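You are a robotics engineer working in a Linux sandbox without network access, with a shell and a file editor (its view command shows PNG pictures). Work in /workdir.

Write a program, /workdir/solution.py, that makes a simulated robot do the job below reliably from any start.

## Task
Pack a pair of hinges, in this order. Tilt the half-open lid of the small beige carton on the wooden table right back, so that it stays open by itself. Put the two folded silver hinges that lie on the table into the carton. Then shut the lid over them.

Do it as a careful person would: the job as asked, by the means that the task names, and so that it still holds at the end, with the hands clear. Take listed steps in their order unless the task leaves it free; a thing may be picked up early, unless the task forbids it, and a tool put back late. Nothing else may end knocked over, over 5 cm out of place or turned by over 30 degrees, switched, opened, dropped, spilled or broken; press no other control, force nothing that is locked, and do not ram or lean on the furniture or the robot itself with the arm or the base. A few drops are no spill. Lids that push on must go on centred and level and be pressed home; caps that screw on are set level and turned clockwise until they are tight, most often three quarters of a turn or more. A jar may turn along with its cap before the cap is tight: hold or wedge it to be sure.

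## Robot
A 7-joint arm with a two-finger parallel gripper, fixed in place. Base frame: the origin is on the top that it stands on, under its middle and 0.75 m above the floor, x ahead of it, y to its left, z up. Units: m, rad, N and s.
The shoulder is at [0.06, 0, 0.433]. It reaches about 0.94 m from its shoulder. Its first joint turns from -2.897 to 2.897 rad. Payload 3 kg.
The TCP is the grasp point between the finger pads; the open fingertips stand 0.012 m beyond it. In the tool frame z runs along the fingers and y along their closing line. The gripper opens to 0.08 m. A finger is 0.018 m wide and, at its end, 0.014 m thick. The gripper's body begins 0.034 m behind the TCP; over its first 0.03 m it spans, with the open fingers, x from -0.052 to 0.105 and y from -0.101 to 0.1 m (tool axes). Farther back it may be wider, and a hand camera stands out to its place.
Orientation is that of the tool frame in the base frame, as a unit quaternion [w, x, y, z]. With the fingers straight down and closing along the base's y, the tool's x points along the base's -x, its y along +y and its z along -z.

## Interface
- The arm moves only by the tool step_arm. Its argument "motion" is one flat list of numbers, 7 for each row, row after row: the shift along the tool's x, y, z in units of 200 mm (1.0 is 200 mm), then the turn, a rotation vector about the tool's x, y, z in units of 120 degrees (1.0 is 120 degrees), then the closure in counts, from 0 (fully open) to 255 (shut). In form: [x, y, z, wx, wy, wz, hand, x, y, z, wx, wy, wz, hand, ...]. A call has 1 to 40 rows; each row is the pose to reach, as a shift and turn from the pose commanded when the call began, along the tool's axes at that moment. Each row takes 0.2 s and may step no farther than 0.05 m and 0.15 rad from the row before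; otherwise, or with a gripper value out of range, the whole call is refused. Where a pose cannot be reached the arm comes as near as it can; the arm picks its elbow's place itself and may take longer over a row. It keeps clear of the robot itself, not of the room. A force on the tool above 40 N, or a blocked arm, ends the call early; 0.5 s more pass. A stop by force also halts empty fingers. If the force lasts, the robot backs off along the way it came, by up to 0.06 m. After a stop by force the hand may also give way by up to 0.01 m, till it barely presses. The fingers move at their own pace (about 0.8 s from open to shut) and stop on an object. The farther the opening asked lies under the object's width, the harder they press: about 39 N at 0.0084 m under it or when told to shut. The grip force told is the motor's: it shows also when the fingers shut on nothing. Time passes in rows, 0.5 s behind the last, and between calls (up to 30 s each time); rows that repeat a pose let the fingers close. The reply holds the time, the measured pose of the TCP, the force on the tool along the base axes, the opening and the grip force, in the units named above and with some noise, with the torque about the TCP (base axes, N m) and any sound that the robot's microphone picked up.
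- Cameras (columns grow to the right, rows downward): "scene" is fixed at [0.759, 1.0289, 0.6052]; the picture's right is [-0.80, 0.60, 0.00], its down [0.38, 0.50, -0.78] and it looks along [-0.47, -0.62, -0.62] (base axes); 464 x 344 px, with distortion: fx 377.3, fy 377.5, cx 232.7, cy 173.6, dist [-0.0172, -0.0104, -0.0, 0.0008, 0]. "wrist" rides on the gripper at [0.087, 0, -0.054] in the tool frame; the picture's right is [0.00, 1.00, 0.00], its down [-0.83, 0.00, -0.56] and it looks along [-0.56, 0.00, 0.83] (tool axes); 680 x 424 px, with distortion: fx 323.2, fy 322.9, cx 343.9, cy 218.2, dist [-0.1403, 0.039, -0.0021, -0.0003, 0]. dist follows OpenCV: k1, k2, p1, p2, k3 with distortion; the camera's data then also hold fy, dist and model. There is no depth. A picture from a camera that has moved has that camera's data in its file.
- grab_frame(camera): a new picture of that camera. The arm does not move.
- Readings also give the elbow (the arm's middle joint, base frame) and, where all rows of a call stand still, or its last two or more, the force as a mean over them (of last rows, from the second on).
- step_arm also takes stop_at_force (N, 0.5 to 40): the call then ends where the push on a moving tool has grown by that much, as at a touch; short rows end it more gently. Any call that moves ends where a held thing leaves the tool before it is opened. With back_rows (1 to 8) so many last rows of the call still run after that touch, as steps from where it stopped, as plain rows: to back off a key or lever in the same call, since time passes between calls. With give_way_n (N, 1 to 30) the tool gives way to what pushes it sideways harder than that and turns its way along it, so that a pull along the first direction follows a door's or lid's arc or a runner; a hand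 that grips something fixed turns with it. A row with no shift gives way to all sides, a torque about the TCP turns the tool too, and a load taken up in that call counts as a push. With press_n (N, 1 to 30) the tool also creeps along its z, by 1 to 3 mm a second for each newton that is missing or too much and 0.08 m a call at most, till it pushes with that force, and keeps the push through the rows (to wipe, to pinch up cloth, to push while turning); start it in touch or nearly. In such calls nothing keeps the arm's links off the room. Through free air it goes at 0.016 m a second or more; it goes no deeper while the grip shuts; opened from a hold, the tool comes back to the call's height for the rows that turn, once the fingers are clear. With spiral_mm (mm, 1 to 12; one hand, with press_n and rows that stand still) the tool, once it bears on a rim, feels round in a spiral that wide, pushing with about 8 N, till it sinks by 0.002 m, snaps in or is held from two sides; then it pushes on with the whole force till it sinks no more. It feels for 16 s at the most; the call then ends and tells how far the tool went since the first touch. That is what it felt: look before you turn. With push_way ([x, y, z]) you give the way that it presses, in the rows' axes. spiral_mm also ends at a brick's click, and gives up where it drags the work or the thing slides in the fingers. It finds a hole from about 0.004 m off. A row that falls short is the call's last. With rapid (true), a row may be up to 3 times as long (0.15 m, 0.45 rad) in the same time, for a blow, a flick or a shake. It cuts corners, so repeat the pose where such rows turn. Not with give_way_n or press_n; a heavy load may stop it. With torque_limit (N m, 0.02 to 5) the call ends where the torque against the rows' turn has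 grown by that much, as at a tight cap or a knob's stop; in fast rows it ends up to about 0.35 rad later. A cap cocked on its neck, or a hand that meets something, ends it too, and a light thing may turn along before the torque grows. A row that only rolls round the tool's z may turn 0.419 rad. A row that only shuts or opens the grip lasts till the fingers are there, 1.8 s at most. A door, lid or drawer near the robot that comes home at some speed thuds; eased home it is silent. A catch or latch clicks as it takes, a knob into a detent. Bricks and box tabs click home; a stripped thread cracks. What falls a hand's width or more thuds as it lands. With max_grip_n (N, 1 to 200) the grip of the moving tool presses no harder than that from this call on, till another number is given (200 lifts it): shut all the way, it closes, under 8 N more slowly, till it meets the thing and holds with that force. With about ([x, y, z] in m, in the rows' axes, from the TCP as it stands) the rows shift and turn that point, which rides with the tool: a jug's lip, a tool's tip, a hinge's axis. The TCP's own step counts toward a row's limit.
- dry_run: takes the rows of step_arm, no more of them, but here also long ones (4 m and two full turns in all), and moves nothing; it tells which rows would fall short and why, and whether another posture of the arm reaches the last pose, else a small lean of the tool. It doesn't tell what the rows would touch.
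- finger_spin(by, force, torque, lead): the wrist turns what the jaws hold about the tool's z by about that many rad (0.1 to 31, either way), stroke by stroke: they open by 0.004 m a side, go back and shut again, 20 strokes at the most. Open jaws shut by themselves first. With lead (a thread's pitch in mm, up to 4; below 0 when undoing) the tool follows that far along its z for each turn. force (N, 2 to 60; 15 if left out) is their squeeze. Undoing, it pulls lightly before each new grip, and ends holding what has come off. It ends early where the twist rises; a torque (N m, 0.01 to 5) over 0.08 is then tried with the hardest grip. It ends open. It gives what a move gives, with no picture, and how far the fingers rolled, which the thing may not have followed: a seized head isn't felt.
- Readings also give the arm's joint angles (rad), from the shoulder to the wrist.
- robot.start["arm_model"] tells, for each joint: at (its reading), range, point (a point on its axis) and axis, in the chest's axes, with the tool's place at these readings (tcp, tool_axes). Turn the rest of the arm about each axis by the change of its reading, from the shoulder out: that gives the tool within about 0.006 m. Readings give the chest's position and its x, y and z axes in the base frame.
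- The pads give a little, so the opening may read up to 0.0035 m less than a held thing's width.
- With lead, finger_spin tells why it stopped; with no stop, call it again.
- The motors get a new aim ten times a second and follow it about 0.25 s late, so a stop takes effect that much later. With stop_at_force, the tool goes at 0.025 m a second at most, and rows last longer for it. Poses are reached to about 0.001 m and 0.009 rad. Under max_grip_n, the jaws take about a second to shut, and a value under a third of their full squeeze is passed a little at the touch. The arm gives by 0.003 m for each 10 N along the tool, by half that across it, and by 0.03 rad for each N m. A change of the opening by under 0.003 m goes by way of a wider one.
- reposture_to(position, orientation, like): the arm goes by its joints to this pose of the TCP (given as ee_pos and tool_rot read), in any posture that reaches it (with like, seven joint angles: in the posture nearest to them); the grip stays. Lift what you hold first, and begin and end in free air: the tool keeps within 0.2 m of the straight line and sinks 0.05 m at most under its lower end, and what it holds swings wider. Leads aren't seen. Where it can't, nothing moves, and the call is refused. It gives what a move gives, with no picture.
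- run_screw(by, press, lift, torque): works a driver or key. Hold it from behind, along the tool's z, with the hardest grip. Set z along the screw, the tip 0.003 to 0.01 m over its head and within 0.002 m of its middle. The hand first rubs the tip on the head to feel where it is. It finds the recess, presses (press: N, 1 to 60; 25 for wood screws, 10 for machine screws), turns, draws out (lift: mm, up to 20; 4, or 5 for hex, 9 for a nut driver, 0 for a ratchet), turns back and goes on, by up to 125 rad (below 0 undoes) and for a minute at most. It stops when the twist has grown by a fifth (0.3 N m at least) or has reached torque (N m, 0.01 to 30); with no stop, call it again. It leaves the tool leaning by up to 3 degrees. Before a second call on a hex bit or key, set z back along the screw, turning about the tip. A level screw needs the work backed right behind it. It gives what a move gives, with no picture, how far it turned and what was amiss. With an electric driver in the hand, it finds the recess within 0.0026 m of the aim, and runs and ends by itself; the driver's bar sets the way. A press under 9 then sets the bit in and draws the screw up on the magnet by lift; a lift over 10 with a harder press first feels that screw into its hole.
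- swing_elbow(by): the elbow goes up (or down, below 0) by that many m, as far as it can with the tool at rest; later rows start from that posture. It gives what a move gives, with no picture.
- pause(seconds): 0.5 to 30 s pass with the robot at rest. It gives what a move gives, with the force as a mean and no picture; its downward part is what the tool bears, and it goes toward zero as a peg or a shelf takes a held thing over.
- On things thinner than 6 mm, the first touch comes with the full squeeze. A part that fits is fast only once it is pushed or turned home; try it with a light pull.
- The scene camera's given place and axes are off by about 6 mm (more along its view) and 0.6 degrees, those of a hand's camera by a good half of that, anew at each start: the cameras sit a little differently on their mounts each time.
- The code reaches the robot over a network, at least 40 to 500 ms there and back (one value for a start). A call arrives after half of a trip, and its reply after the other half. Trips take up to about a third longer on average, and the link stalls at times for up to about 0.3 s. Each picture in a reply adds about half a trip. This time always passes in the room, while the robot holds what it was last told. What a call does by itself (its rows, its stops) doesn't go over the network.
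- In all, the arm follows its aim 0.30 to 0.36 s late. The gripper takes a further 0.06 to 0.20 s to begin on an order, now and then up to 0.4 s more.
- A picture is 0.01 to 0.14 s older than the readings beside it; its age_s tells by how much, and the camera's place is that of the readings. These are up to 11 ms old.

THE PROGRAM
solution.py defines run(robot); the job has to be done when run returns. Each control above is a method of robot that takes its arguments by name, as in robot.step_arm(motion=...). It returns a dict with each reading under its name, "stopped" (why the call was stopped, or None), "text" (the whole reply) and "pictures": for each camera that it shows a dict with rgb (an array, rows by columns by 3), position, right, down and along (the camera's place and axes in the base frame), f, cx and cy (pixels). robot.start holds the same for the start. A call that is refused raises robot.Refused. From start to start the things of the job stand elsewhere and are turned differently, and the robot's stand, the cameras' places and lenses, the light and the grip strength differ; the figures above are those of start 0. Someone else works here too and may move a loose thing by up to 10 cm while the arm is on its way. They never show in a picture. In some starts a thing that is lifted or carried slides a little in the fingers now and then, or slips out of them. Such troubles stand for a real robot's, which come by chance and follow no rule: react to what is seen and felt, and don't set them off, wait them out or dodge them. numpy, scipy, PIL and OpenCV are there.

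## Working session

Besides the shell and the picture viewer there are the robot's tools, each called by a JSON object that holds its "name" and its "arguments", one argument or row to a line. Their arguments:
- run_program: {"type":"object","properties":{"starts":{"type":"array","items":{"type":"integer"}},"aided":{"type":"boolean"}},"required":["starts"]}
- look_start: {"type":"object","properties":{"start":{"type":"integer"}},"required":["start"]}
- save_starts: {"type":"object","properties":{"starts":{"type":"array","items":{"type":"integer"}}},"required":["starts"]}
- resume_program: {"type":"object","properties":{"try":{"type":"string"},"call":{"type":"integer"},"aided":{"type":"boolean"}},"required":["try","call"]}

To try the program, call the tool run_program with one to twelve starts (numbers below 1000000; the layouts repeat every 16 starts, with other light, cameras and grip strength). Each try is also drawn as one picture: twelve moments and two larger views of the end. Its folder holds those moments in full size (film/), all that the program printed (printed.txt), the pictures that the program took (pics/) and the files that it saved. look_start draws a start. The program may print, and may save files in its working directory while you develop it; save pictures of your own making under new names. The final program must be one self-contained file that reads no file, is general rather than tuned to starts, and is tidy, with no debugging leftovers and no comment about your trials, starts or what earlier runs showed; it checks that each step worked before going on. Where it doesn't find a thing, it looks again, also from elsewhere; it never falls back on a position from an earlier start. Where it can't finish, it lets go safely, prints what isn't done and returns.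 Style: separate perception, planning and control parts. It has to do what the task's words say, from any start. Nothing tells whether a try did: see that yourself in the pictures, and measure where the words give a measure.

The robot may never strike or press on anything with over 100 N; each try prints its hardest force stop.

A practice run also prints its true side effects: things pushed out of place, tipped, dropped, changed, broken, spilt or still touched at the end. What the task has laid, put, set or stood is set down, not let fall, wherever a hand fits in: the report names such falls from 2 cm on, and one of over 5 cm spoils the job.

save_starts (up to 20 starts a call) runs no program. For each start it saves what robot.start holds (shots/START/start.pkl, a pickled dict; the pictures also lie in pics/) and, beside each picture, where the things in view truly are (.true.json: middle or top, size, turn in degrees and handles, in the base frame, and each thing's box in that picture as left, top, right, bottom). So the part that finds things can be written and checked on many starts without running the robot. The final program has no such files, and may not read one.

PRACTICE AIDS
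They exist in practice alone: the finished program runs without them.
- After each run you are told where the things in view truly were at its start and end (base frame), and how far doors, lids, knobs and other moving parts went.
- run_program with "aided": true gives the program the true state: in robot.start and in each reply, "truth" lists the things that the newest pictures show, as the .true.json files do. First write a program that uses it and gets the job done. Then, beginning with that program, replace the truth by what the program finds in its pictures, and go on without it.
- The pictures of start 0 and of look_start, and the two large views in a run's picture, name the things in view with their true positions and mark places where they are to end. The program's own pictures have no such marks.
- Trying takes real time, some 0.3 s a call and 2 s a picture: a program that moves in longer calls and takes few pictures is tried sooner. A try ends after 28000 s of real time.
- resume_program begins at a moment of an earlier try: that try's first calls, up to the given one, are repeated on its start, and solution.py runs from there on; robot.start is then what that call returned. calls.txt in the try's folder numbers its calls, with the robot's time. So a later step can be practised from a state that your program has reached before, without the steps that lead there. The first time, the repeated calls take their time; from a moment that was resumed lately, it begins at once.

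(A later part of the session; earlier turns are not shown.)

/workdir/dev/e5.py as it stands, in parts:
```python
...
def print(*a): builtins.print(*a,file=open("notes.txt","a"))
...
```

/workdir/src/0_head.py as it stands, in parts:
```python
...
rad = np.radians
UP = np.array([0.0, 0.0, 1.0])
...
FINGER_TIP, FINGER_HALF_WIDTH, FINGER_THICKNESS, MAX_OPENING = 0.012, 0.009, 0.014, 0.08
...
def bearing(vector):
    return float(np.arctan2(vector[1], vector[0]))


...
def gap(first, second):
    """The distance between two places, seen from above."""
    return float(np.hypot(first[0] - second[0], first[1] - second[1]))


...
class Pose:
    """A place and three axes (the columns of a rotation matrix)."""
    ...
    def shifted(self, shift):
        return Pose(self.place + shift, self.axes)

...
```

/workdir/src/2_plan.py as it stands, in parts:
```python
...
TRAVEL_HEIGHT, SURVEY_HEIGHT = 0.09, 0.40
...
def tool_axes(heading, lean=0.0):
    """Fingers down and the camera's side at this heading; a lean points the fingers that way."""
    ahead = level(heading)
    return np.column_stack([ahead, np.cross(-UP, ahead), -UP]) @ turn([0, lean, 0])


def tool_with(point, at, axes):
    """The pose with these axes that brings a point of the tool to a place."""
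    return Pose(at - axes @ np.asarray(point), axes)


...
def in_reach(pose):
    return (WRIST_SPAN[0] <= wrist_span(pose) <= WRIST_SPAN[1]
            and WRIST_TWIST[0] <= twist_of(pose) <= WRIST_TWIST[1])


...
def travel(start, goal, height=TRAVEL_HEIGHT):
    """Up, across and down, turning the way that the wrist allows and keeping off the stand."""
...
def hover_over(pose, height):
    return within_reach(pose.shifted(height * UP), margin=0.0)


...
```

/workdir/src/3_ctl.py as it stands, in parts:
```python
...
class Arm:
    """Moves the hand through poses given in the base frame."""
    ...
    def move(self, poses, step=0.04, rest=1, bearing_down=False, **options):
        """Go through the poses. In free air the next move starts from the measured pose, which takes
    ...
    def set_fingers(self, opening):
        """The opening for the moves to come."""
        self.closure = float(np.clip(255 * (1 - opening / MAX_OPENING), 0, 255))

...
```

```bash
cd /workdir && cat dev/e5.py dev/cam.py dev/show.py
```

```text
import pickle,builtins
def print(*a): builtins.print(*a,file=open("notes.txt","a"))
def things(d,name): return [t for t in d['truth'] if t['name']==name]
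def run(robot):
    arm=Arm(robot); LOG=[]
    def snap(tag,cam='wrist'):
        d=robot.grab_frame(camera=cam); LOG.append(dict(tag=tag,pic=d['pictures'][cam],truth=d['truth'],reading=arm.reading)); pickle.dump(LOG,open('log.pkl','wb')); return d
    def carton(d):
        c=[t for t in things(d,'hinge carton') if 'top' in t][0]; l=things(d,'carton lid')[0]
        return Carton(c['top'][0]+0.001,c['top'][1],rad(c['yaw'])+np.pi,rad(l['now']))
    def rep(tag):
        d=arm.reading
        l=things(d,'carton lid'); c=things(d,'hinge carton'); h=things(d,'butt hinge')
        print(tag,'F',d['contact_force'],'w',d['gripper_width'],'lid',[x['now'] for x in l],[(x.get('top'),x['yaw']) for x in c if 'top' in x],[(x['centre'],x['yaw'],x['tilt']) for x in h if np.linalg.norm(x['centre']-arm.pose.place)<0.1],[l for l in d['text'].split('\n') if 'sound' in l])
    def go(p,h=TRAVEL_HEIGHT): arm.move(travel(arm.pose,p,h))
    C=carton(robot.start)
    H=[level_pose(*h['centre'][:2],0.0025,rad(h['yaw']+90)) for h in things(robot.start,'butt hinge')]
    go(survey_pose(C.place),SURVEY_HEIGHT); snap('survey')
    for k,(hd,dist,lean) in enumerate([(C.yaw+np.pi/2,0.24,0),(C.yaw+1.5*np.pi,0.2,0.2),(C.yaw+np.pi,0.2,0.2)]):
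        go(view_pose(C.place+0.02*UP,hd,dist,lean)); C=carton(snap('calib'))
    arm.set_fingers(PINCH_OPENING); side=-1
    p=pinch_pose(C,C.lid,side); go(p.backed(0.035)); C=carton(snap('prepinch')); p=pinch_pose(C,C.lid,side)
    arm.move([p.backed(0.022),p],step=0.01); arm.settle(p)
    arm.grip(0,rest=5,max_grip_n=8); rep('pinch')
    for a,b in ((C.lid,rad(92)),(rad(92),PINCH_END)):
        arm.move(pinch_arc(C,a,b,side,0.0013),bearing_down=True); rep('swing')
    arm.grip(0.02,max_grip_n=200); arm.move([arm.pose.backed(0.035)])
    arm.set_fingers(0); go(view_pose(C.place+0.03*UP,C.yaw+np.pi,0.16,0.1)); C=carton(snap('prepress'))
    arc=flap_press_arc(C,C.yaw+np.pi); go(arc[0].shifted(0.01*UP)); arm.move(arc,step=0.005); rep('pressed')
    go(view_pose(C.place+0.03*UP,C.yaw+np.pi,0.16,0.1)); C=carton(snap('opened'))
    for k,h in enumerate(H):
        ch=pick_choices(h,C.boxes()+[STAND]+[hinge_box(o) for o in H[k+1:]])
        print(np.round(h.place,3),[(e,round(np.degrees(l))) for e,l in ch])
        for e,l in ch:
            p=pick_pose(h,e,l)
            if arm.reaches(travel(arm.pose,hover_over(p,0.05))+[p]): break
            print('dry no')
        else: continue
        arm.set_fingers(PICK_OPENING); go(hover_over(p,0.05)); d=snap('hover')
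        hh=[x for x in things(d,'butt hinge') if gap(x['centre'],h.place)<0.02]
        if not hh: print('moved!',things(d,'butt hinge')); continue
        arm.move([hover_over(p,0.02),p.shifted(0.004*UP)],step=0.015); arm.move([p],step=0.003,bearing_down=True); rep('down %s'%np.round((arm.pose.place-p.place)*1000,1))
        arm.grip(0); rep('grip'); snap('gripped')
        held=p.holding(Pose(h.place,tool_axes(bearing(p.axes[:,0]))))
        try:
            arm.move([hover_over(p,0.02)],step=0.01)
            side=1 if twist_of(p)>rad(270) else -1
            q=placing_pose(C,held,side,0.0025+0.005*k)
            go(q.shifted(0.05*UP)); C=carton(snap('over')); rep('over')
            q=placing_pose(C,held,side,0.0025+0.005*k)
            arm.move([q.shifted(0.028*UP)],step=0.01); arm.settle(q.shifted(0.028*UP)); snap('low')
            arm.move([q],step=0.007); rep('in'); snap('in')
        except Interrupted as ex:
            print('INT',ex); rep('int'); snap('int'); arm.move([arm.pose.shifted(0.05*UP)]); snap('int'); continue
        arm.grip(RELEASE_OPENING); rep('rel')
        arm.move([q.shifted(0.04*UP)],step=0.015); go(view_pose(C.place+0.01*UP,bearing(q.axes[:,0]),0.17,0.2)); C=carton(snap('placed')); rep('placed')
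    arc=shutting_arc(C,1); arm.set_fingers(0); go(hover_over(arc[0],0.05)); snap('preshut')
    arm.move(arc[:1],step=0.015)
    for i in range(1,len(arc),7):
        arm.move(arc[i:i+7],step=0.005,bearing_down=True); rep('shut')
    arm.move([arc[-1].shifted(-0.0015*UP)],bearing_down=True); rep('press')
    go(view_pose(C.place+0.02*UP,C.yaw+np.pi/2,0.17,0)); snap('shut'); rep('end')
    go(view_pose(C.place+0.02*UP,C.yaw+np.pi,0.17,0)); snap('shut')
import numpy as np, cv2, pickle
from scipy.spatial.transform import Rotation as Rot
from scipy.optimize import least_squares
class View:
    def __init__(s,pic):
        s.rgb=np.asarray(pic['rgb']); s.p0=np.array(pic['position'],float)
        R=np.column_stack([pic['right'],pic['down'],pic['along']])
        s.R0=Rot.from_matrix(R).as_matrix()
        s.K=np.array([[pic['f'],0,pic['cx']],[0,pic.get('fy',pic['f']),pic['cy']],[0,0,1.]])
        s.dist=np.array(pic.get('dist',np.zeros(5)),float); s.set(np.zeros(6))
    def set(s,c):
        s.p=s.p0+s.R0@c[:3]; s.R=s.R0@Rot.from_rotvec(c[3:6]).as_matrix(); s.fs=1+(c[6] if len(c)>6 else 0)
    def project(s,P):
        Q=(np.asarray(P,float)-s.p)@s.R
        z=np.maximum(Q[...,2],1e-4); x=Q[...,0]/z; y=Q[...,1]/z
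        r2=np.minimum(x*x+y*y,4); k1,k2,p1,p2,k3=s.dist
        g=1+r2*(k1+r2*(k2+r2*k3))
        xd=x*g+2*p1*x*y+p2*(r2+2*x*x); yd=y*g+p1*(r2+2*y*y)+2*p2*x*y
        return np.stack([s.K[0,0]*xd*s.fs+s.K[0,2],s.K[1,1]*yd*s.fs+s.K[1,2]],-1)
    def rays(s,px):
        K=s.K.copy(); K[0,0]*=s.fs; K[1,1]*=s.fs
        n=cv2.undistortPointsIter(np.asarray(px,float).reshape(-1,1,2),K,s.dist,None,None,(3,20,1e-9))[:,0]
        return np.column_stack([n,np.ones(len(n))])@s.R.T
    def hit(s,px,z=0.0):
        d=s.rays(px); return s.p+d*((z-s.p[2])/d[:,2])[:,None]
    def top(s,centre,half,res,z=0.0):
        g=np.arange(-half,half,res); X,Y=np.meshgrid(centre[0]+g,centre[1]+g)
        P=np.stack([X,Y,np.full_like(X,z)],-1); uv=s.project(P).astype(np.float32)
        h,w=s.rgb.shape[:2]
        ok=(uv[...,0]>1)&(uv[...,0]<w-2)&(uv[...,1]>1)&(uv[...,1]<h-2)
        return cv2.remap(s.rgb,uv[...,0],uv[...,1],cv2.INTER_LINEAR),ok,P,uv
def calibrate(views,centre,n=6,verbose=True):
    c=np.zeros(n); res=0.0007
    for it,search in enumerate([20,5]):
        T=[]
        for v in views:
            v.set(c); im,ok,P,uv=v.top(centre,0.2,res)
            ok&=uv[...,1]<295
            g=np.log(cv2.cvtColor(im,cv2.COLOR_RGB2GRAY).astype(np.float32)+10)
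            g=cv2.GaussianBlur(g,(0,0),1.2)-cv2.GaussianBlur(g,(0,0),6)
            T.append((np.clip(g,-.08,.08),ok,P))
        M=[];h=20
        for i in range(len(views)):
            for j in range(i):
                (a,oa,P),(b,ob,_)=T[i],T[j]; A=[];B=[]
                m=h+search
                for y in range(m,len(a)-m,24):
                    for x in range(m,len(a)-m,24):
                        if not(oa[y-h:y+h+1,x-h:x+h+1].all() and ob[y-h:y+h+1,x-h:x+h+1].all()): continue
                        r=cv2.matchTemplate(b[y-m:y+m+1,x-m:x+m+1],a[y-h:y+h+1,x-h:x+h+1],cv2.TM_CCOEFF_NORMED)
                        _,mx,_,(px,py)=cv2.minMaxLoc(r)
                        if mx<0.7 or min(px,py)==0 or max(px,py)==2*search: continue
                        dx=0.5*(r[py,px-1]-r[py,px+1])/(r[py,px-1]-2*mx+r[py,px+1]); dy=0.5*(r[py-1,px]-r[py+1,px])/(r[py-1,px]-2*mx+r[py+1,px])
                        A.append(P[y,x]); B.append(P[y,x]+res*np.array([px+dx-search,py+dy-search,0]))
                if A: M.append((i,j,views[i].project(A),views[j].project(B)))
        def f(c):
            for v in views: v.set(c)
            return np.concatenate([(views[i].hit(a)-views[j].hit(b))[:,:2].ravel()*1000 for i,j,a,b in M]+[c/np.array([.003,.003,.003,.006,.006,.006,.006])[:n]*0.2])
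        r0=f(c)
        sol=least_squares(f,c,loss='cauchy',f_scale=0.3 if it else 1.0,x_scale=0.003); c=sol.x
        if verbose: print([(i,j,len(a)) for i,j,a,b in M],'med before %.2f after %.3f'%(np.median(abs(r0)),np.median(abs(f(c)))),np.round(c*1000,2))
    for v in views: v.set(c)
    return c
import sys,pickle,cv2,numpy as np
L=pickle.load(open(sys.argv[1]+'/log.pkl','rb')); idx=[int(k) for k in sys.argv[4:]] or range(len(L)); nc=int(sys.argv[2]); sc=float(sys.argv[3])
ims=[]
for k in idx:
    im=np.zeros((424,680,3),np.uint8); r=L[k]['pic']['rgb']; im[:r.shape[0],:r.shape[1]]=r
    im=cv2.resize(im,None,fx=sc,fy=sc,interpolation=cv2.INTER_AREA); cv2.putText(im,'%d %s'%(k,L[k]['tag']),(4,14),0,0.5,(255,255,0),1); ims.append(im)
while len(ims)%nc: ims.append(ims[0]*0)
cv2.imwrite('/workdir/dev/m.png',np.vstack([np.hstack(ims[i:i+nc]) for i in range(0,len(ims),nc)])[...,::-1])
```

```bash
cd /workdir && cat runs/007_start9/notes.txt | cut -c1-260; echo; cat runs/007_start8/notes.txt | cut -c1-260; echo; cat runs/007_start7/notes.txt | cut -c1-260; python dev/show.py runs/007_start9 3 0.7 0 1 2 3 4 5 6 7 8 9 10 11
```

```text
pinch F [0.0, -0.4, -1.0] w 0.0085 lid [65.6] [([0.566, 0.495, 0.001], -135.0)] [] []
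swing F [-0.9, -0.6, 0.4] w 0.0085 lid [78.9] [([0.561, 0.497, 0.006], -135.0)] [] []
swing F [-1.0, 0.3, -0.4] w 0.0085 lid [80.2] [([0.557, 0.502, 0.019], -135.0)] [] []
pressed F [0.2, 0.0, 0.0] w 0.0 lid [41.6] [([0.553, 0.506, 0.001], -135.0)] [] []
[0.65  0.57  0.002] []
[0.224 0.311 0.002] [(-1, 10), (1, 10), (-1, 5), (1, 5), (-1, 15), (1, 15), (-1, 0), (1, 0), (-1, 20), (1, 20), (-1, 25), (1, 25)]
down [0.4 1.1 0.3] F [-1.6, 0.5, 0.5] w 0.036 lid [41.6] [([0.553, 0.506, 0.001], -135.0)] [([0.224, 0.311, 0.003], 56.0, 0)] []
grip F [0.5, 0.0, 0.4] w 0.0204 lid [41.6] [([0.553, 0.506, 0.001], -135.0)] [([0.225, 0.312, 0.003], 56.0, 0)] []
INT stopped in row 11: the held thing left the tool; the commanded pose is now the measured one
int F [0.2, -0.1, -0.1] w 0.0 lid [41.6] [([0.553, 0.506, 0.001], -135.0)] [] []
shut F [-0.3, 0.9, -1.0] w 0.0 lid [-0.0] [([0.553, 0.506, 0.001], -135.0)] [] []
shut F [0.8, -0.8, -0.3] w 0.0 lid [-0.0] [([0.553, 0.506, 0.001], -135.0)] [] []
press F [-0.1, 0.0, 2.7] w 0.0 lid [-0.0] [([0.553, 0.506, 0.001], -135.0)] [] []
end F [0.4, 0.1, -0.3] w 0.0 lid [-0.0] [([0.553, 0.506, 0.001], -135.0)] [] []

pinch F [0.7, 0.2, 0.2] w 0.008 lid [65.3] [([0.46, 0.389, 0.001], -135.0)] [] []
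swing F [0.0, 0.3, -0.3] w 0.008 lid [92.3] [([0.461, 0.389, 0.001], -135.0)] [] []
swing F [0.6, -0.2, 0.0] w 0.008 lid [98.3] [([0.454, 0.394, 0.009], -135.0)] [] []
pressed F [0.1, 0.1, 0.4] w 0.0 lid [120.6] [([0.445, 0.402, 0.009], -134.0)] [] []
[0.588 0.647 0.002] [(-1, 20), (-1, 25), (-1, 15)]
down [-0.9  0.2  0.2] F [-0.7, -0.6, 1.1] w 0.036 lid [120.4] [([0.443, 0.404, 0.001], -134.0)] [([0.588, 0.647, 0.003], 132.0, 0)] []
grip F [0.4, -0.9, 2.8] w 0.0204 lid [120.4] [([0.443, 0.404, 0.001], -134.0)] [([0.588, 0.648, 0.003], 132.0, 0)] []

pinch F [0.0, 0.2, 0.1] w 0.0088 lid [65.7] [([0.424, 0.353, 0.001], -135.0)] [([0.364, 0.392, 0.003], 32.0, 0)] []
swing F [0.4, -0.5, 3.0] w 0.0089 lid [90.9] [([0.424, 0.354, 0.001], -135.0)] [] []
swing F [0.6, -0.2, 2.7] w 0.0088 lid [118.7] [([0.423, 0.354, 0.001], -135.0)] [] []
pressed F [-0.3, -0.4, 0.2] w 0.0004 lid [150.0] [([0.422, 0.356, 0.002], -135.0)] [] []
[0.364 0.392 0.002] [(-1, 10), (-1, 5), (-1, 15), (-1, 0), (-1, 20), (-1, 25), (1, 0), (1, 5)]
down [-0.8 -0.3  0.4] F [-0.4, -1.2, 0.8] w 0.0362 lid [150.0] [([0.422, 0.356, 0.001], -135.0)] [([0.364, 0.392, 0.003], 32.0, 0)] []
grip F [0.7, -0.6, -0.2] w 0.0205 lid [150.0] [([0.422, 0.356, 0.001], -135.0)] [([0.364, 0.391, 0.003], 32.0, 0)] []
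INT stopped in row 10: the held thing left the tool; the commanded pose is now the measured one
int F [0.4, -0.2, -0.3] w 0.0 lid [150.0] [([0.422, 0.355, 0.001], -134.0)] [([0.38, 0.38, 0.011], -143.0, 90)] []
[0.191 0.277 0.002] [(-1, 15), (-1, 10), (-1, 20), (-1, 25), (-1, 5)]
down [ 0.2 -0.2  0.2] F [-0.6, 0.5, 0.3] w 0.036 lid [150.0] [([0.422, 0.355, 0.001], -134.0)] [([0.191, 0.277, 0.003], 35.0, 0)] []
grip F [1.0, 0.0, 3.8] w 0.0207 lid [150.0] [([0.422, 0.355, 0.001], -134.0)] [([0.192, 0.277, 0.003], 35.0, 0)] []
over F [0.0, -0.6, -0.5] w 0.0206 lid [150.0] [([0.422, 0.355, 0.001], -134.0)] [([0.42, 0.352, 0.074], -45.0, 24)] []
in F [0.7, -0.3, 0.0] w 0.0206 lid [150.0] [([0.422, 0.355, 0.001], -134.0)] [([0.38, 0.38, 0.011], 142.0, 90), ([0.419, 0.35, 0.024], -44.0, 24)] []
rel F [0.3, 0.5, -0.1] w 0.0269 lid [150.0] [([0.422, 0.355, 0.001], -135.0)] [([0.38, 0.38, 0.011], 142.0, 90), ([0.421, 0.353, 0.004], -44.0, 0)] []
placed F [0.0, 0.2, -0.1] w 0.0269 lid [150.0] [([0.422, 0.355, 0.001], -135.0)] [([0.421, 0.353, 0.004], -44.0, 0)] []
shut F [-0.3, -0.1, -0.3] w 0.0 lid [121.5] [([0.421, 0.356, 0.001], -135.0)] [([0.42, 0.354, 0.004], -44.0, 0)] []
shut F [0.2, 0.4, 0.3] w 0.0 lid [82.1] [([0.421, 0.356, 0.001], -135.0)] [([0.38, 0.38, 0.011], 142.0, 90), ([0.42, 0.354, 0.004], -44.0, 0)] []
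shut F [-0.8, -0.3, -0.3] w 0.0 lid [38.3] [([0.421, 0.357, 0.001], -135.0)] [([0.38, 0.38, 0.011], 142.0, 90), ([0.42, 0.354, 0.004], -44.0, 0)] []
shut F [-0.1, -0.3, 1.8] w 0.0 lid [-0.0] [([0.421, 0.357, 0.001], -135.0)] [([0.38, 0.38, 0.011], 142.0, 90), ([0.42, 0.354, 0.004], -44.0, 0)] []
press F [-0.6, -0.7, 4.6] w 0.0 lid [-0.0] [([0.421, 0.357, 0.001], -135.0)] [([0.38, 0.38, 0.011], 142.0, 90), ([0.42, 0.354, 0.003], -44.0, 0)] []
end F [0.5, 0.0, 0.2] w 0.0 lid [-0.0] [([0.421, 0.357, 0.001], -135.0)] [] []
```

View /workdir/dev/m.png

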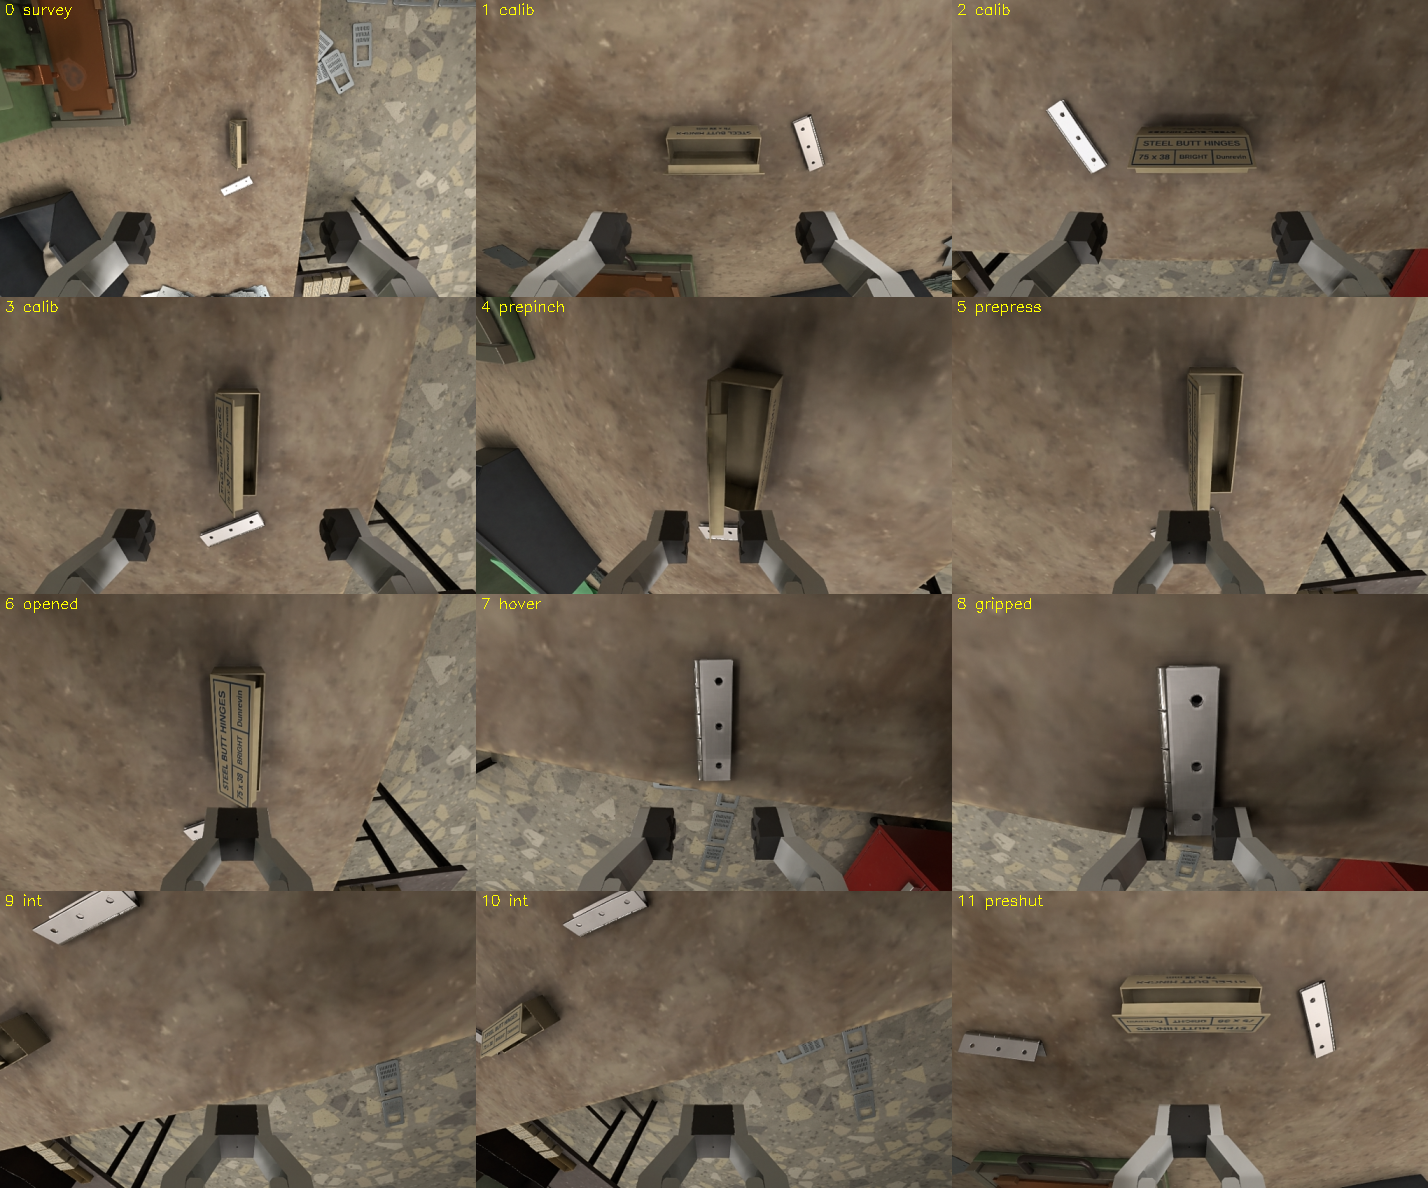

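```bash
cd /workdir && cut -c1-110 runs/007_start9/calls.txt | head -50; echo; cut -c1-110 runs/007_start7/calls.txt | sed -n 28,42p; python - <<'E'
import pickle
for r in ('007_start9','007_start7'):
    L=pickle.load(open(f'runs/{r}/log.pkl','rb'))
    for d in L:
        if d['tag'] in('int','preshut'):
            print(r,d['tag']); 
            for t in d['truth']:
                if 'hinge' in t['name'] or 'leaf' in t['name']: print('   ',t)
E
```

```text
1 3.2 s step_arm
2 3.3 s grab_frame
3 7.5 s step_arm
4 7.6 s grab_frame
5 13.2 s step_arm
6 15.0 s step_arm
7 15.1 s grab_frame
8 19.3 s step_arm
9 19.4 s grab_frame
10 22.2 s step_arm
11 22.3 s grab_frame
12 24.4 s step_arm
13 27.4 s step_arm
14 30.6 s step_arm
15 33.8 s step_arm
16 35.6 s step_arm
17 36.7 s step_arm
18 38.9 s step_arm
19 39.1 s grab_frame
20 40.8 s step_arm
21 47.2 s step_arm
22 48.9 s step_arm
23 49.0 s grab_frame
24 49.4 s dry_run
25 55.5 s step_arm
26 55.6 s grab_frame
27 57.5 s step_arm
28 58.9 s step_arm
29 60.8 s step_arm
30 60.9 s grab_frame
31 62.5 s step_arm
32 65.4 s step_arm
33 65.5 s grab_frame
34 67.0 s step_arm
35 67.0 s grab_frame
36 72.5 s step_arm
37 72.6 s grab_frame
38 74.5 s step_arm
39 77.2 s step_arm
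40 78.4 s step_arm
41 79.6 s step_arm
42 81.3 s step_arm
43 81.4 s grab_frame
44 85.7 s step_arm
45 85.8 s grab_frame

28 55.0 s grab_frame
29 56.9 s step_arm
30 58.4 s step_arm
31 60.2 s step_arm
32 60.3 s grab_frame
33 62.0 s step_arm
34 64.6 s step_arm
35 64.7 s grab_frame
36 66.3 s step_arm
37 66.4 s grab_frame
38 66.7 s dry_run
39 69.9 s step_arm
40 70.0 s grab_frame
41 72.1 s step_arm
42 73.5 s step_arm
007_start9 int
    {'name': 'butt hinge', 'centre': [0.65, 0.57, 0.003], 'size': [0.022, 0.075, 0.005], 'yaw': 72.0, 'tilt': 0, 'foot_top_z': [0.0, 0.005]}
    {'name': 'hinge carton', 'top': [0.553, 0.506, 0.001], 'size': [0.091, 0.031], 'yaw': -135.0}
    {'name': 'butt hinge', 'centre': [0.456, 0.349, 0.01], 'size': [0.022, 0.075, 0.005], 'yaw': 127.0, 'tilt': 129, 'foot_top_z': [0.0, 0.02]}
    {'name': 'hinge leaf', 'centre': [0.459, 0.346, 0.001], 'moves': 'turns', 'axis': [-0.8, -0.6, 0.0], 'pivot': [0.453, 0.354, 0.004], 'now': 126.3, 'shut_open': [180.0, 0.0]}
    {'name': 'hinge carton', 'centre': [0.553, 0.506, 0.014], 'size': [0.095, 0.034, 0.027], 'yaw': -135.0, 'tilt': 0, 'foot_top_z': [0.0, 0.027]}
    {'name': 'hinge leaf', 'centre': [0.649, 0.568, 0.005], 'moves': 'turns', 'axis': [0.95, -0.31, 0.0], 'pivot': [0.653, 0.578, 0.003], 'now': 180.0, 'shut_open': [180.0, 0.0]}
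007_start9 int
    {'name': 'butt hinge', 'centre': [0.65, 0.57, 0.003], 'size': [0.022, 0.075, 0.005], 'yaw': 72.0, 'tilt': 0, 'foot_top_z': [0.0, 0.005]}
    {'name': 'hinge carton', 'top': [0.553, 0.506, 0.001], 'size': [0.091, 0.031], 'yaw': -135.0}
    {'name': 'butt hinge', 'centre': [0.456, 0.349, 0.01], 'size': [0.022, 0.075, 0.005], 'yaw': 127.0, 'tilt': 129, 'foot_top_z': [0.0, 0.02]}
    {'name': 'hinge leaf', 'centre': [0.459, 0.346, 0.001], 'moves': 'turns', 'axis': [-0.8, -0.6, 0.0], 'pivot': [0.453, 0.354, 0.004], 'now': 126.3, 'shut_open': [180.0, 0.0]}
    {'name': 'hinge carton', 'centre': [0.553, 0.506, 0.014], 'size': [0.095, 0.034, 0.027], 'yaw': -135.0, 'tilt': 0, 'foot_top_z': [0.0, 0.027]}
    {'name': 'hinge leaf', 'centre': [0.649, 0.568, 0.005], 'moves': 'turns', 'axis': [0.95, -0.31, 0.0], 'pivot': [0.653, 0.578, 0.003], 'now': 180.0, 'shut_open': [180.0, 0.0]}
007_start9 preshut
    {'name': 'butt hinge', 'centre': [0.65, 0.57, 0.003], 'size': [0.022, 0.075, 0.005], 'yaw': 72.0, 'tilt': 0, 'foot_top_z': [0.0, 0.005]}
    {'name': 'hinge carton', 'top': [0.553, 0.506, 0.001], 'size': [0.091, 0.031], 'yaw': -135.0}
    {'name': 'butt hinge', 'centre': [0.456, 0.349, 0.01], 'size': [0.022, 0.075, 0.005], 'yaw': 127.0, 'tilt': 129, 'foot_top_z': [0.0, 0.02]}
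    {'name': 'hinge carton', 'centre': [0.553, 0.506, 0.014], 'size': [0.095, 0.034, 0.027], 'yaw': -135.0, 'tilt': 0, 'foot_top_z': [0.0, 0.027]}
    {'name': 'hinge leaf', 'centre': [0.649, 0.568, 0.005], 'moves': 'turns', 'axis': [0.95, -0.31, 0.0], 'pivot': [0.653, 0.578, 0.003], 'now': 180.0, 'shut_open': [180.0, 0.0]}
    {'name': 'hinge leaf', 'centre': [0.459, 0.346, 0.001], 'moves': 'turns', 'axis': [-0.8, -0.6, 0.0], 'pivot': [0.453, 0.354, 0.004], 'now': 126.3, 'shut_open': [180.0, 0.0]}
007_start7 int
    {'name': 'butt hinge', 'centre': [0.38, 0.38, 0.011], 'size': [0.022, 0.075, 0.005], 'yaw': 142.0, 'tilt': 90, 'foot_top_z': [0.0, 0.022]}
    {'name': 'hinge carton', 'top': [0.422, 0.355, 0.001], 'size': [0.091, 0.031], 'yaw': -134.0}
    {'name': 'butt hinge', 'centre': [0.191, 0.277, 0.003], 'size': [0.022, 0.075, 0.005], 'yaw': 35.0, 'tilt': 0, 'foot_top_z': [0.0, 0.005]}
    {'name': 'hinge leaf', 'centre': [0.388, 0.374, 0.001], 'moves': 'turns', 'axis': [-0.61, -0.79, 0.0], 'pivot': [0.38, 0.38, 0.003], 'now': 90.2, 'shut_open': [180.0, 0.0]}
    {'name': 'hinge carton', 'centre': [0.422, 0.355, 0.014], 'size': [0.095, 0.034, 0.027], 'yaw': -134.0, 'tilt': 0, 'foot_top_z': [0.0, 0.027]}
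    {'name': 'hinge leaf', 'centre': [0.19, 0.276, 0.005], 'moves': 'turns', 'axis': [0.58, -0.82, 0.0], 'pivot': [0.198, 0.281, 0.003], 'now': 180.0, 'shut_open': [180.0, 0.0]}
007_start7 int
    {'name': 'butt hinge', 'centre': [0.38, 0.38, 0.011], 'size': [0.022, 0.075, 0.005], 'yaw': 142.0, 'tilt': 90, 'foot_top_z': [0.0, 0.022]}
    {'name': 'hinge carton', 'top': [0.422, 0.355, 0.001], 'size': [0.091, 0.031], 'yaw': -134.0}
    {'name': 'butt hinge', 'centre': [0.191, 0.277, 0.003], 'size': [0.022, 0.075, 0.005], 'yaw': 35.0, 'tilt': 0, 'foot_top_z': [0.0, 0.005]}
    {'name': 'hinge leaf', 'centre': [0.388, 0.374, 0.001], 'moves': 'turns', 'axis': [-0.61, -0.79, 0.0], 'pivot': [0.38, 0.38, 0.003], 'now': 90.2, 'shut_open': [180.0, 0.0]}
    {'name': 'hinge carton', 'centre': [0.422, 0.355, 0.014], 'size': [0.095, 0.034, 0.027], 'yaw': -134.0, 'tilt': 0, 'foot_top_z': [0.0, 0.027]}
    {'name': 'hinge leaf', 'centre': [0.19, 0.276, 0.005], 'moves': 'turns', 'axis': [0.58, -0.82, 0.0], 'pivot': [0.198, 0.281, 0.003], 'now': 180.0, 'shut_open': [180.0, 0.0]}
007_start7 preshut
    {'name': 'butt hinge', 'centre': [0.38, 0.38, 0.011], 'size': [0.022, 0.075, 0.005], 'yaw': 142.0, 'tilt': 90, 'foot_top_z': [0.0, 0.022]}
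    {'name': 'hinge carton', 'top': [0.422, 0.355, 0.001], 'size': [0.091, 0.031], 'yaw': -135.0}
    {'name': 'butt hinge', 'centre': [0.421, 0.353, 0.004], 'size': [0.022, 0.075, 0.005], 'yaw': -44.0, 'tilt': 0, 'foot_top_z': [0.001, 0.006]}
    {'name': 'hinge carton', 'centre': [0.422, 0.355, 0.014], 'size': [0.095, 0.034, 0.027], 'yaw': -135.0, 'tilt': 0, 'foot_top_z': [0.0, 0.027]}
    {'name': 'hinge leaf', 'centre': [0.42, 0.354, 0.006], 'moves': 'turns', 'axis': [-0.69, -0.72, 0.0], 'pivot': [0.427, 0.347, 0.004], 'now': 180.0, 'shut_open': [180.0, 0.0]}
    {'name': 'hinge leaf', 'centre': [0.388, 0.374, 0.001], 'moves': 'turns', 'axis': [-0.61, -0.79, 0.0], 'pivot': [0.38, 0.38, 0.003], 'now': 90.2, 'shut_open': [180.0, 0.0]}
```

```bash
cd /workdir && cat > dev/e6.py <<'E'
import pickle,builtins
def things(d,name): return [t for t in d['truth'] if t['name']==name]
def run(robot):
    arm=Arm(robot); arm.set_fingers(0)
    def go(p,h=TRAVEL_HEIGHT): arm.move(travel(arm.pose,p,h))
    d=robot.grab_frame(camera='wrist')
    leaf=[l for l in things(d,'hinge leaf') if l['now']<170][0]
    piv=np.array(leaf['pivot']); ax=np.array(leaf['axis']); ax/=np.linalg.norm(ax)
    way=np.cross(UP,ax); 
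    if way@(np.array(leaf['centre'])-piv)<0: way=-way
    piv[2]=0.0025
    th=rad(180-leaf['now'])
    def rep(tag):
        d=arm.reading
        print(tag,d['contact_force'],[(l['now'],l['pivot']) for l in things(d,'hinge leaf') if gap(l['pivot'],piv)<0.05])
    side=1
    axes=tool_axes(bearing(side*way))
    if not in_reach(Pose(piv,axes)): side=-1; axes=tool_axes(bearing(side*way))
    edge=[side*FINGER_HALF_WIDTH,0,FINGER_TIP]
    arc=[]
    for a in np.linspace(th,0,10):
        out=np.cos(a)*way+np.sin(a)*UP; n=-np.sin(a)*way+np.cos(a)*UP
        arc.append(tool_with(edge,piv+0.015*out+0.0025*n,axes))
    s=arc[0].shifted(-0.008*way)
    go(hover_over(s,0.05)); arm.move([s],step=0.01); rep('start')
    for i in range(0,10,2):
        arm.move(arc[i:i+2],step=0.003,bearing_down=True); rep('arc')
    go(hover_over(s,0.05)); robot.grab_frame(camera='wrist')
E
cat src/0_head.py src/2_plan.py src/3_ctl.py dev/e6.py > solution.py
```

```text
(no output)
```

{"name": "resume_program", "arguments": {
  "try": "007_start7",
  "call": 37,
  "aided": true
}}

```text
start 7: the program ran to its end; ended at 80 s after 10 calls; force stops 0; side effects: none; picture: runs/008_start7/film.png
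truly, at the start (base frame, m): carton lid middle [0.431, 0.347, 0.045], turned to 65.0 degrees (shut 0.0, open 150.0); butt hinge middle [0.364, 0.392, 0.003], turned 32.0 degrees; hinge carton top [0.424, 0.354, 0.001], turned -135.0 degrees; butt hinge middle [0.191, 0.277, 0.003], turned 35.0 degrees; hinge leaf middle [0.363, 0.391, 0.005], turned to 180.0 degrees (shut 180.0, open 0.0); hinge leaf middle [0.19, 0.276, 0.005], turned to 180.0 degrees (shut 180.0, open 0.0); hinge carton middle [0.424, 0.354, 0.014], turned -135.0 degrees
truly, at the end (base frame, m): carton lid middle [0.452, 0.325, 0.037], turned to 150.0 degrees (shut 0.0, open 150.0); butt hinge middle [0.407, 0.368, 0.003], turned 136.0 degrees; hinge carton top [0.428, 0.349, 0.001], turned -135.0 degrees; butt hinge middle [0.191, 0.277, 0.003], turned 35.0 degrees; hinge leaf middle [0.408, 0.367, 0.001], turned to 180.0 degrees (shut 180.0, open 0.0); hinge carton middle [0.428, 0.349, 0.014], turned -135.0 degrees; hinge leaf middle [0.19, 0.276, 0.005], turned to 180.0 degrees (shut 180.0, open 0.0); welding shuttle middle [0.507, 0.002, 0.028], slid to 0.0 (shut 0.0, open 0.105); twin electrodes middle [0.561, 0.005, 0.135], slid to -0.0 (shut 0.0, open 0.031)
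truly, parts that move: carton lid turns from 0 (shut) to 150 (open) degrees: 65 at the start, 65 to 150 on the way, 150 at the end; hinge leaf turns from 180 (shut) to 0 (open) degrees: 180 at the start, 180 to 180 on the way, 180 at the end; hinge leaf turns from 180 (shut) to 0 (open) degrees: 180 at the start, 180 to 180 on the way, 180 at the end; twin electrodes slides from 0 (shut) to 31 (open) mm: -0 at the start, -0 to -0 on the way, -0 at the end; welding shuttle slides from 0 (shut) to 105 (open) mm: 0 at the start, 0 to 0 on the way, 0 at the end; hinge leaf turns from 180 (shut) to 0 (open) degrees: 179.9 at the start, 179.9 to 179.9 on the way, 179.9 at the end; hinge leaf turns from 180 (shut) to 0 (open) degrees: 179.9 at the start, 179.9 to 179.9 on the way, 179.9 at the end; hinge leaf turns from 180 (shut) to 0 (open) degrees: 131 at the start, 131 to 135.9 on the way, 135.9 at the end
start [0.1, -0.2, 0.4] [(131.0, [0.399, 0.375, 0.004])]
arc [0.4, -0.6, -0.5] [(135.9, [0.399, 0.375, 0.004])]
arc [-0.3, 0.2, 0.8] [(144.8, [0.4, 0.374, 0.004])]
arc [-0.3, 0.2, -0.2] [(154.2, [0.4, 0.374, 0.003])]
arc [-0.5, 0.4, -0.3] [(169.0, [0.401, 0.374, 0.003])]
arc [0.0, 0.2, 0.3] [(180.0, [0.401, 0.374, 0.003])]
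```

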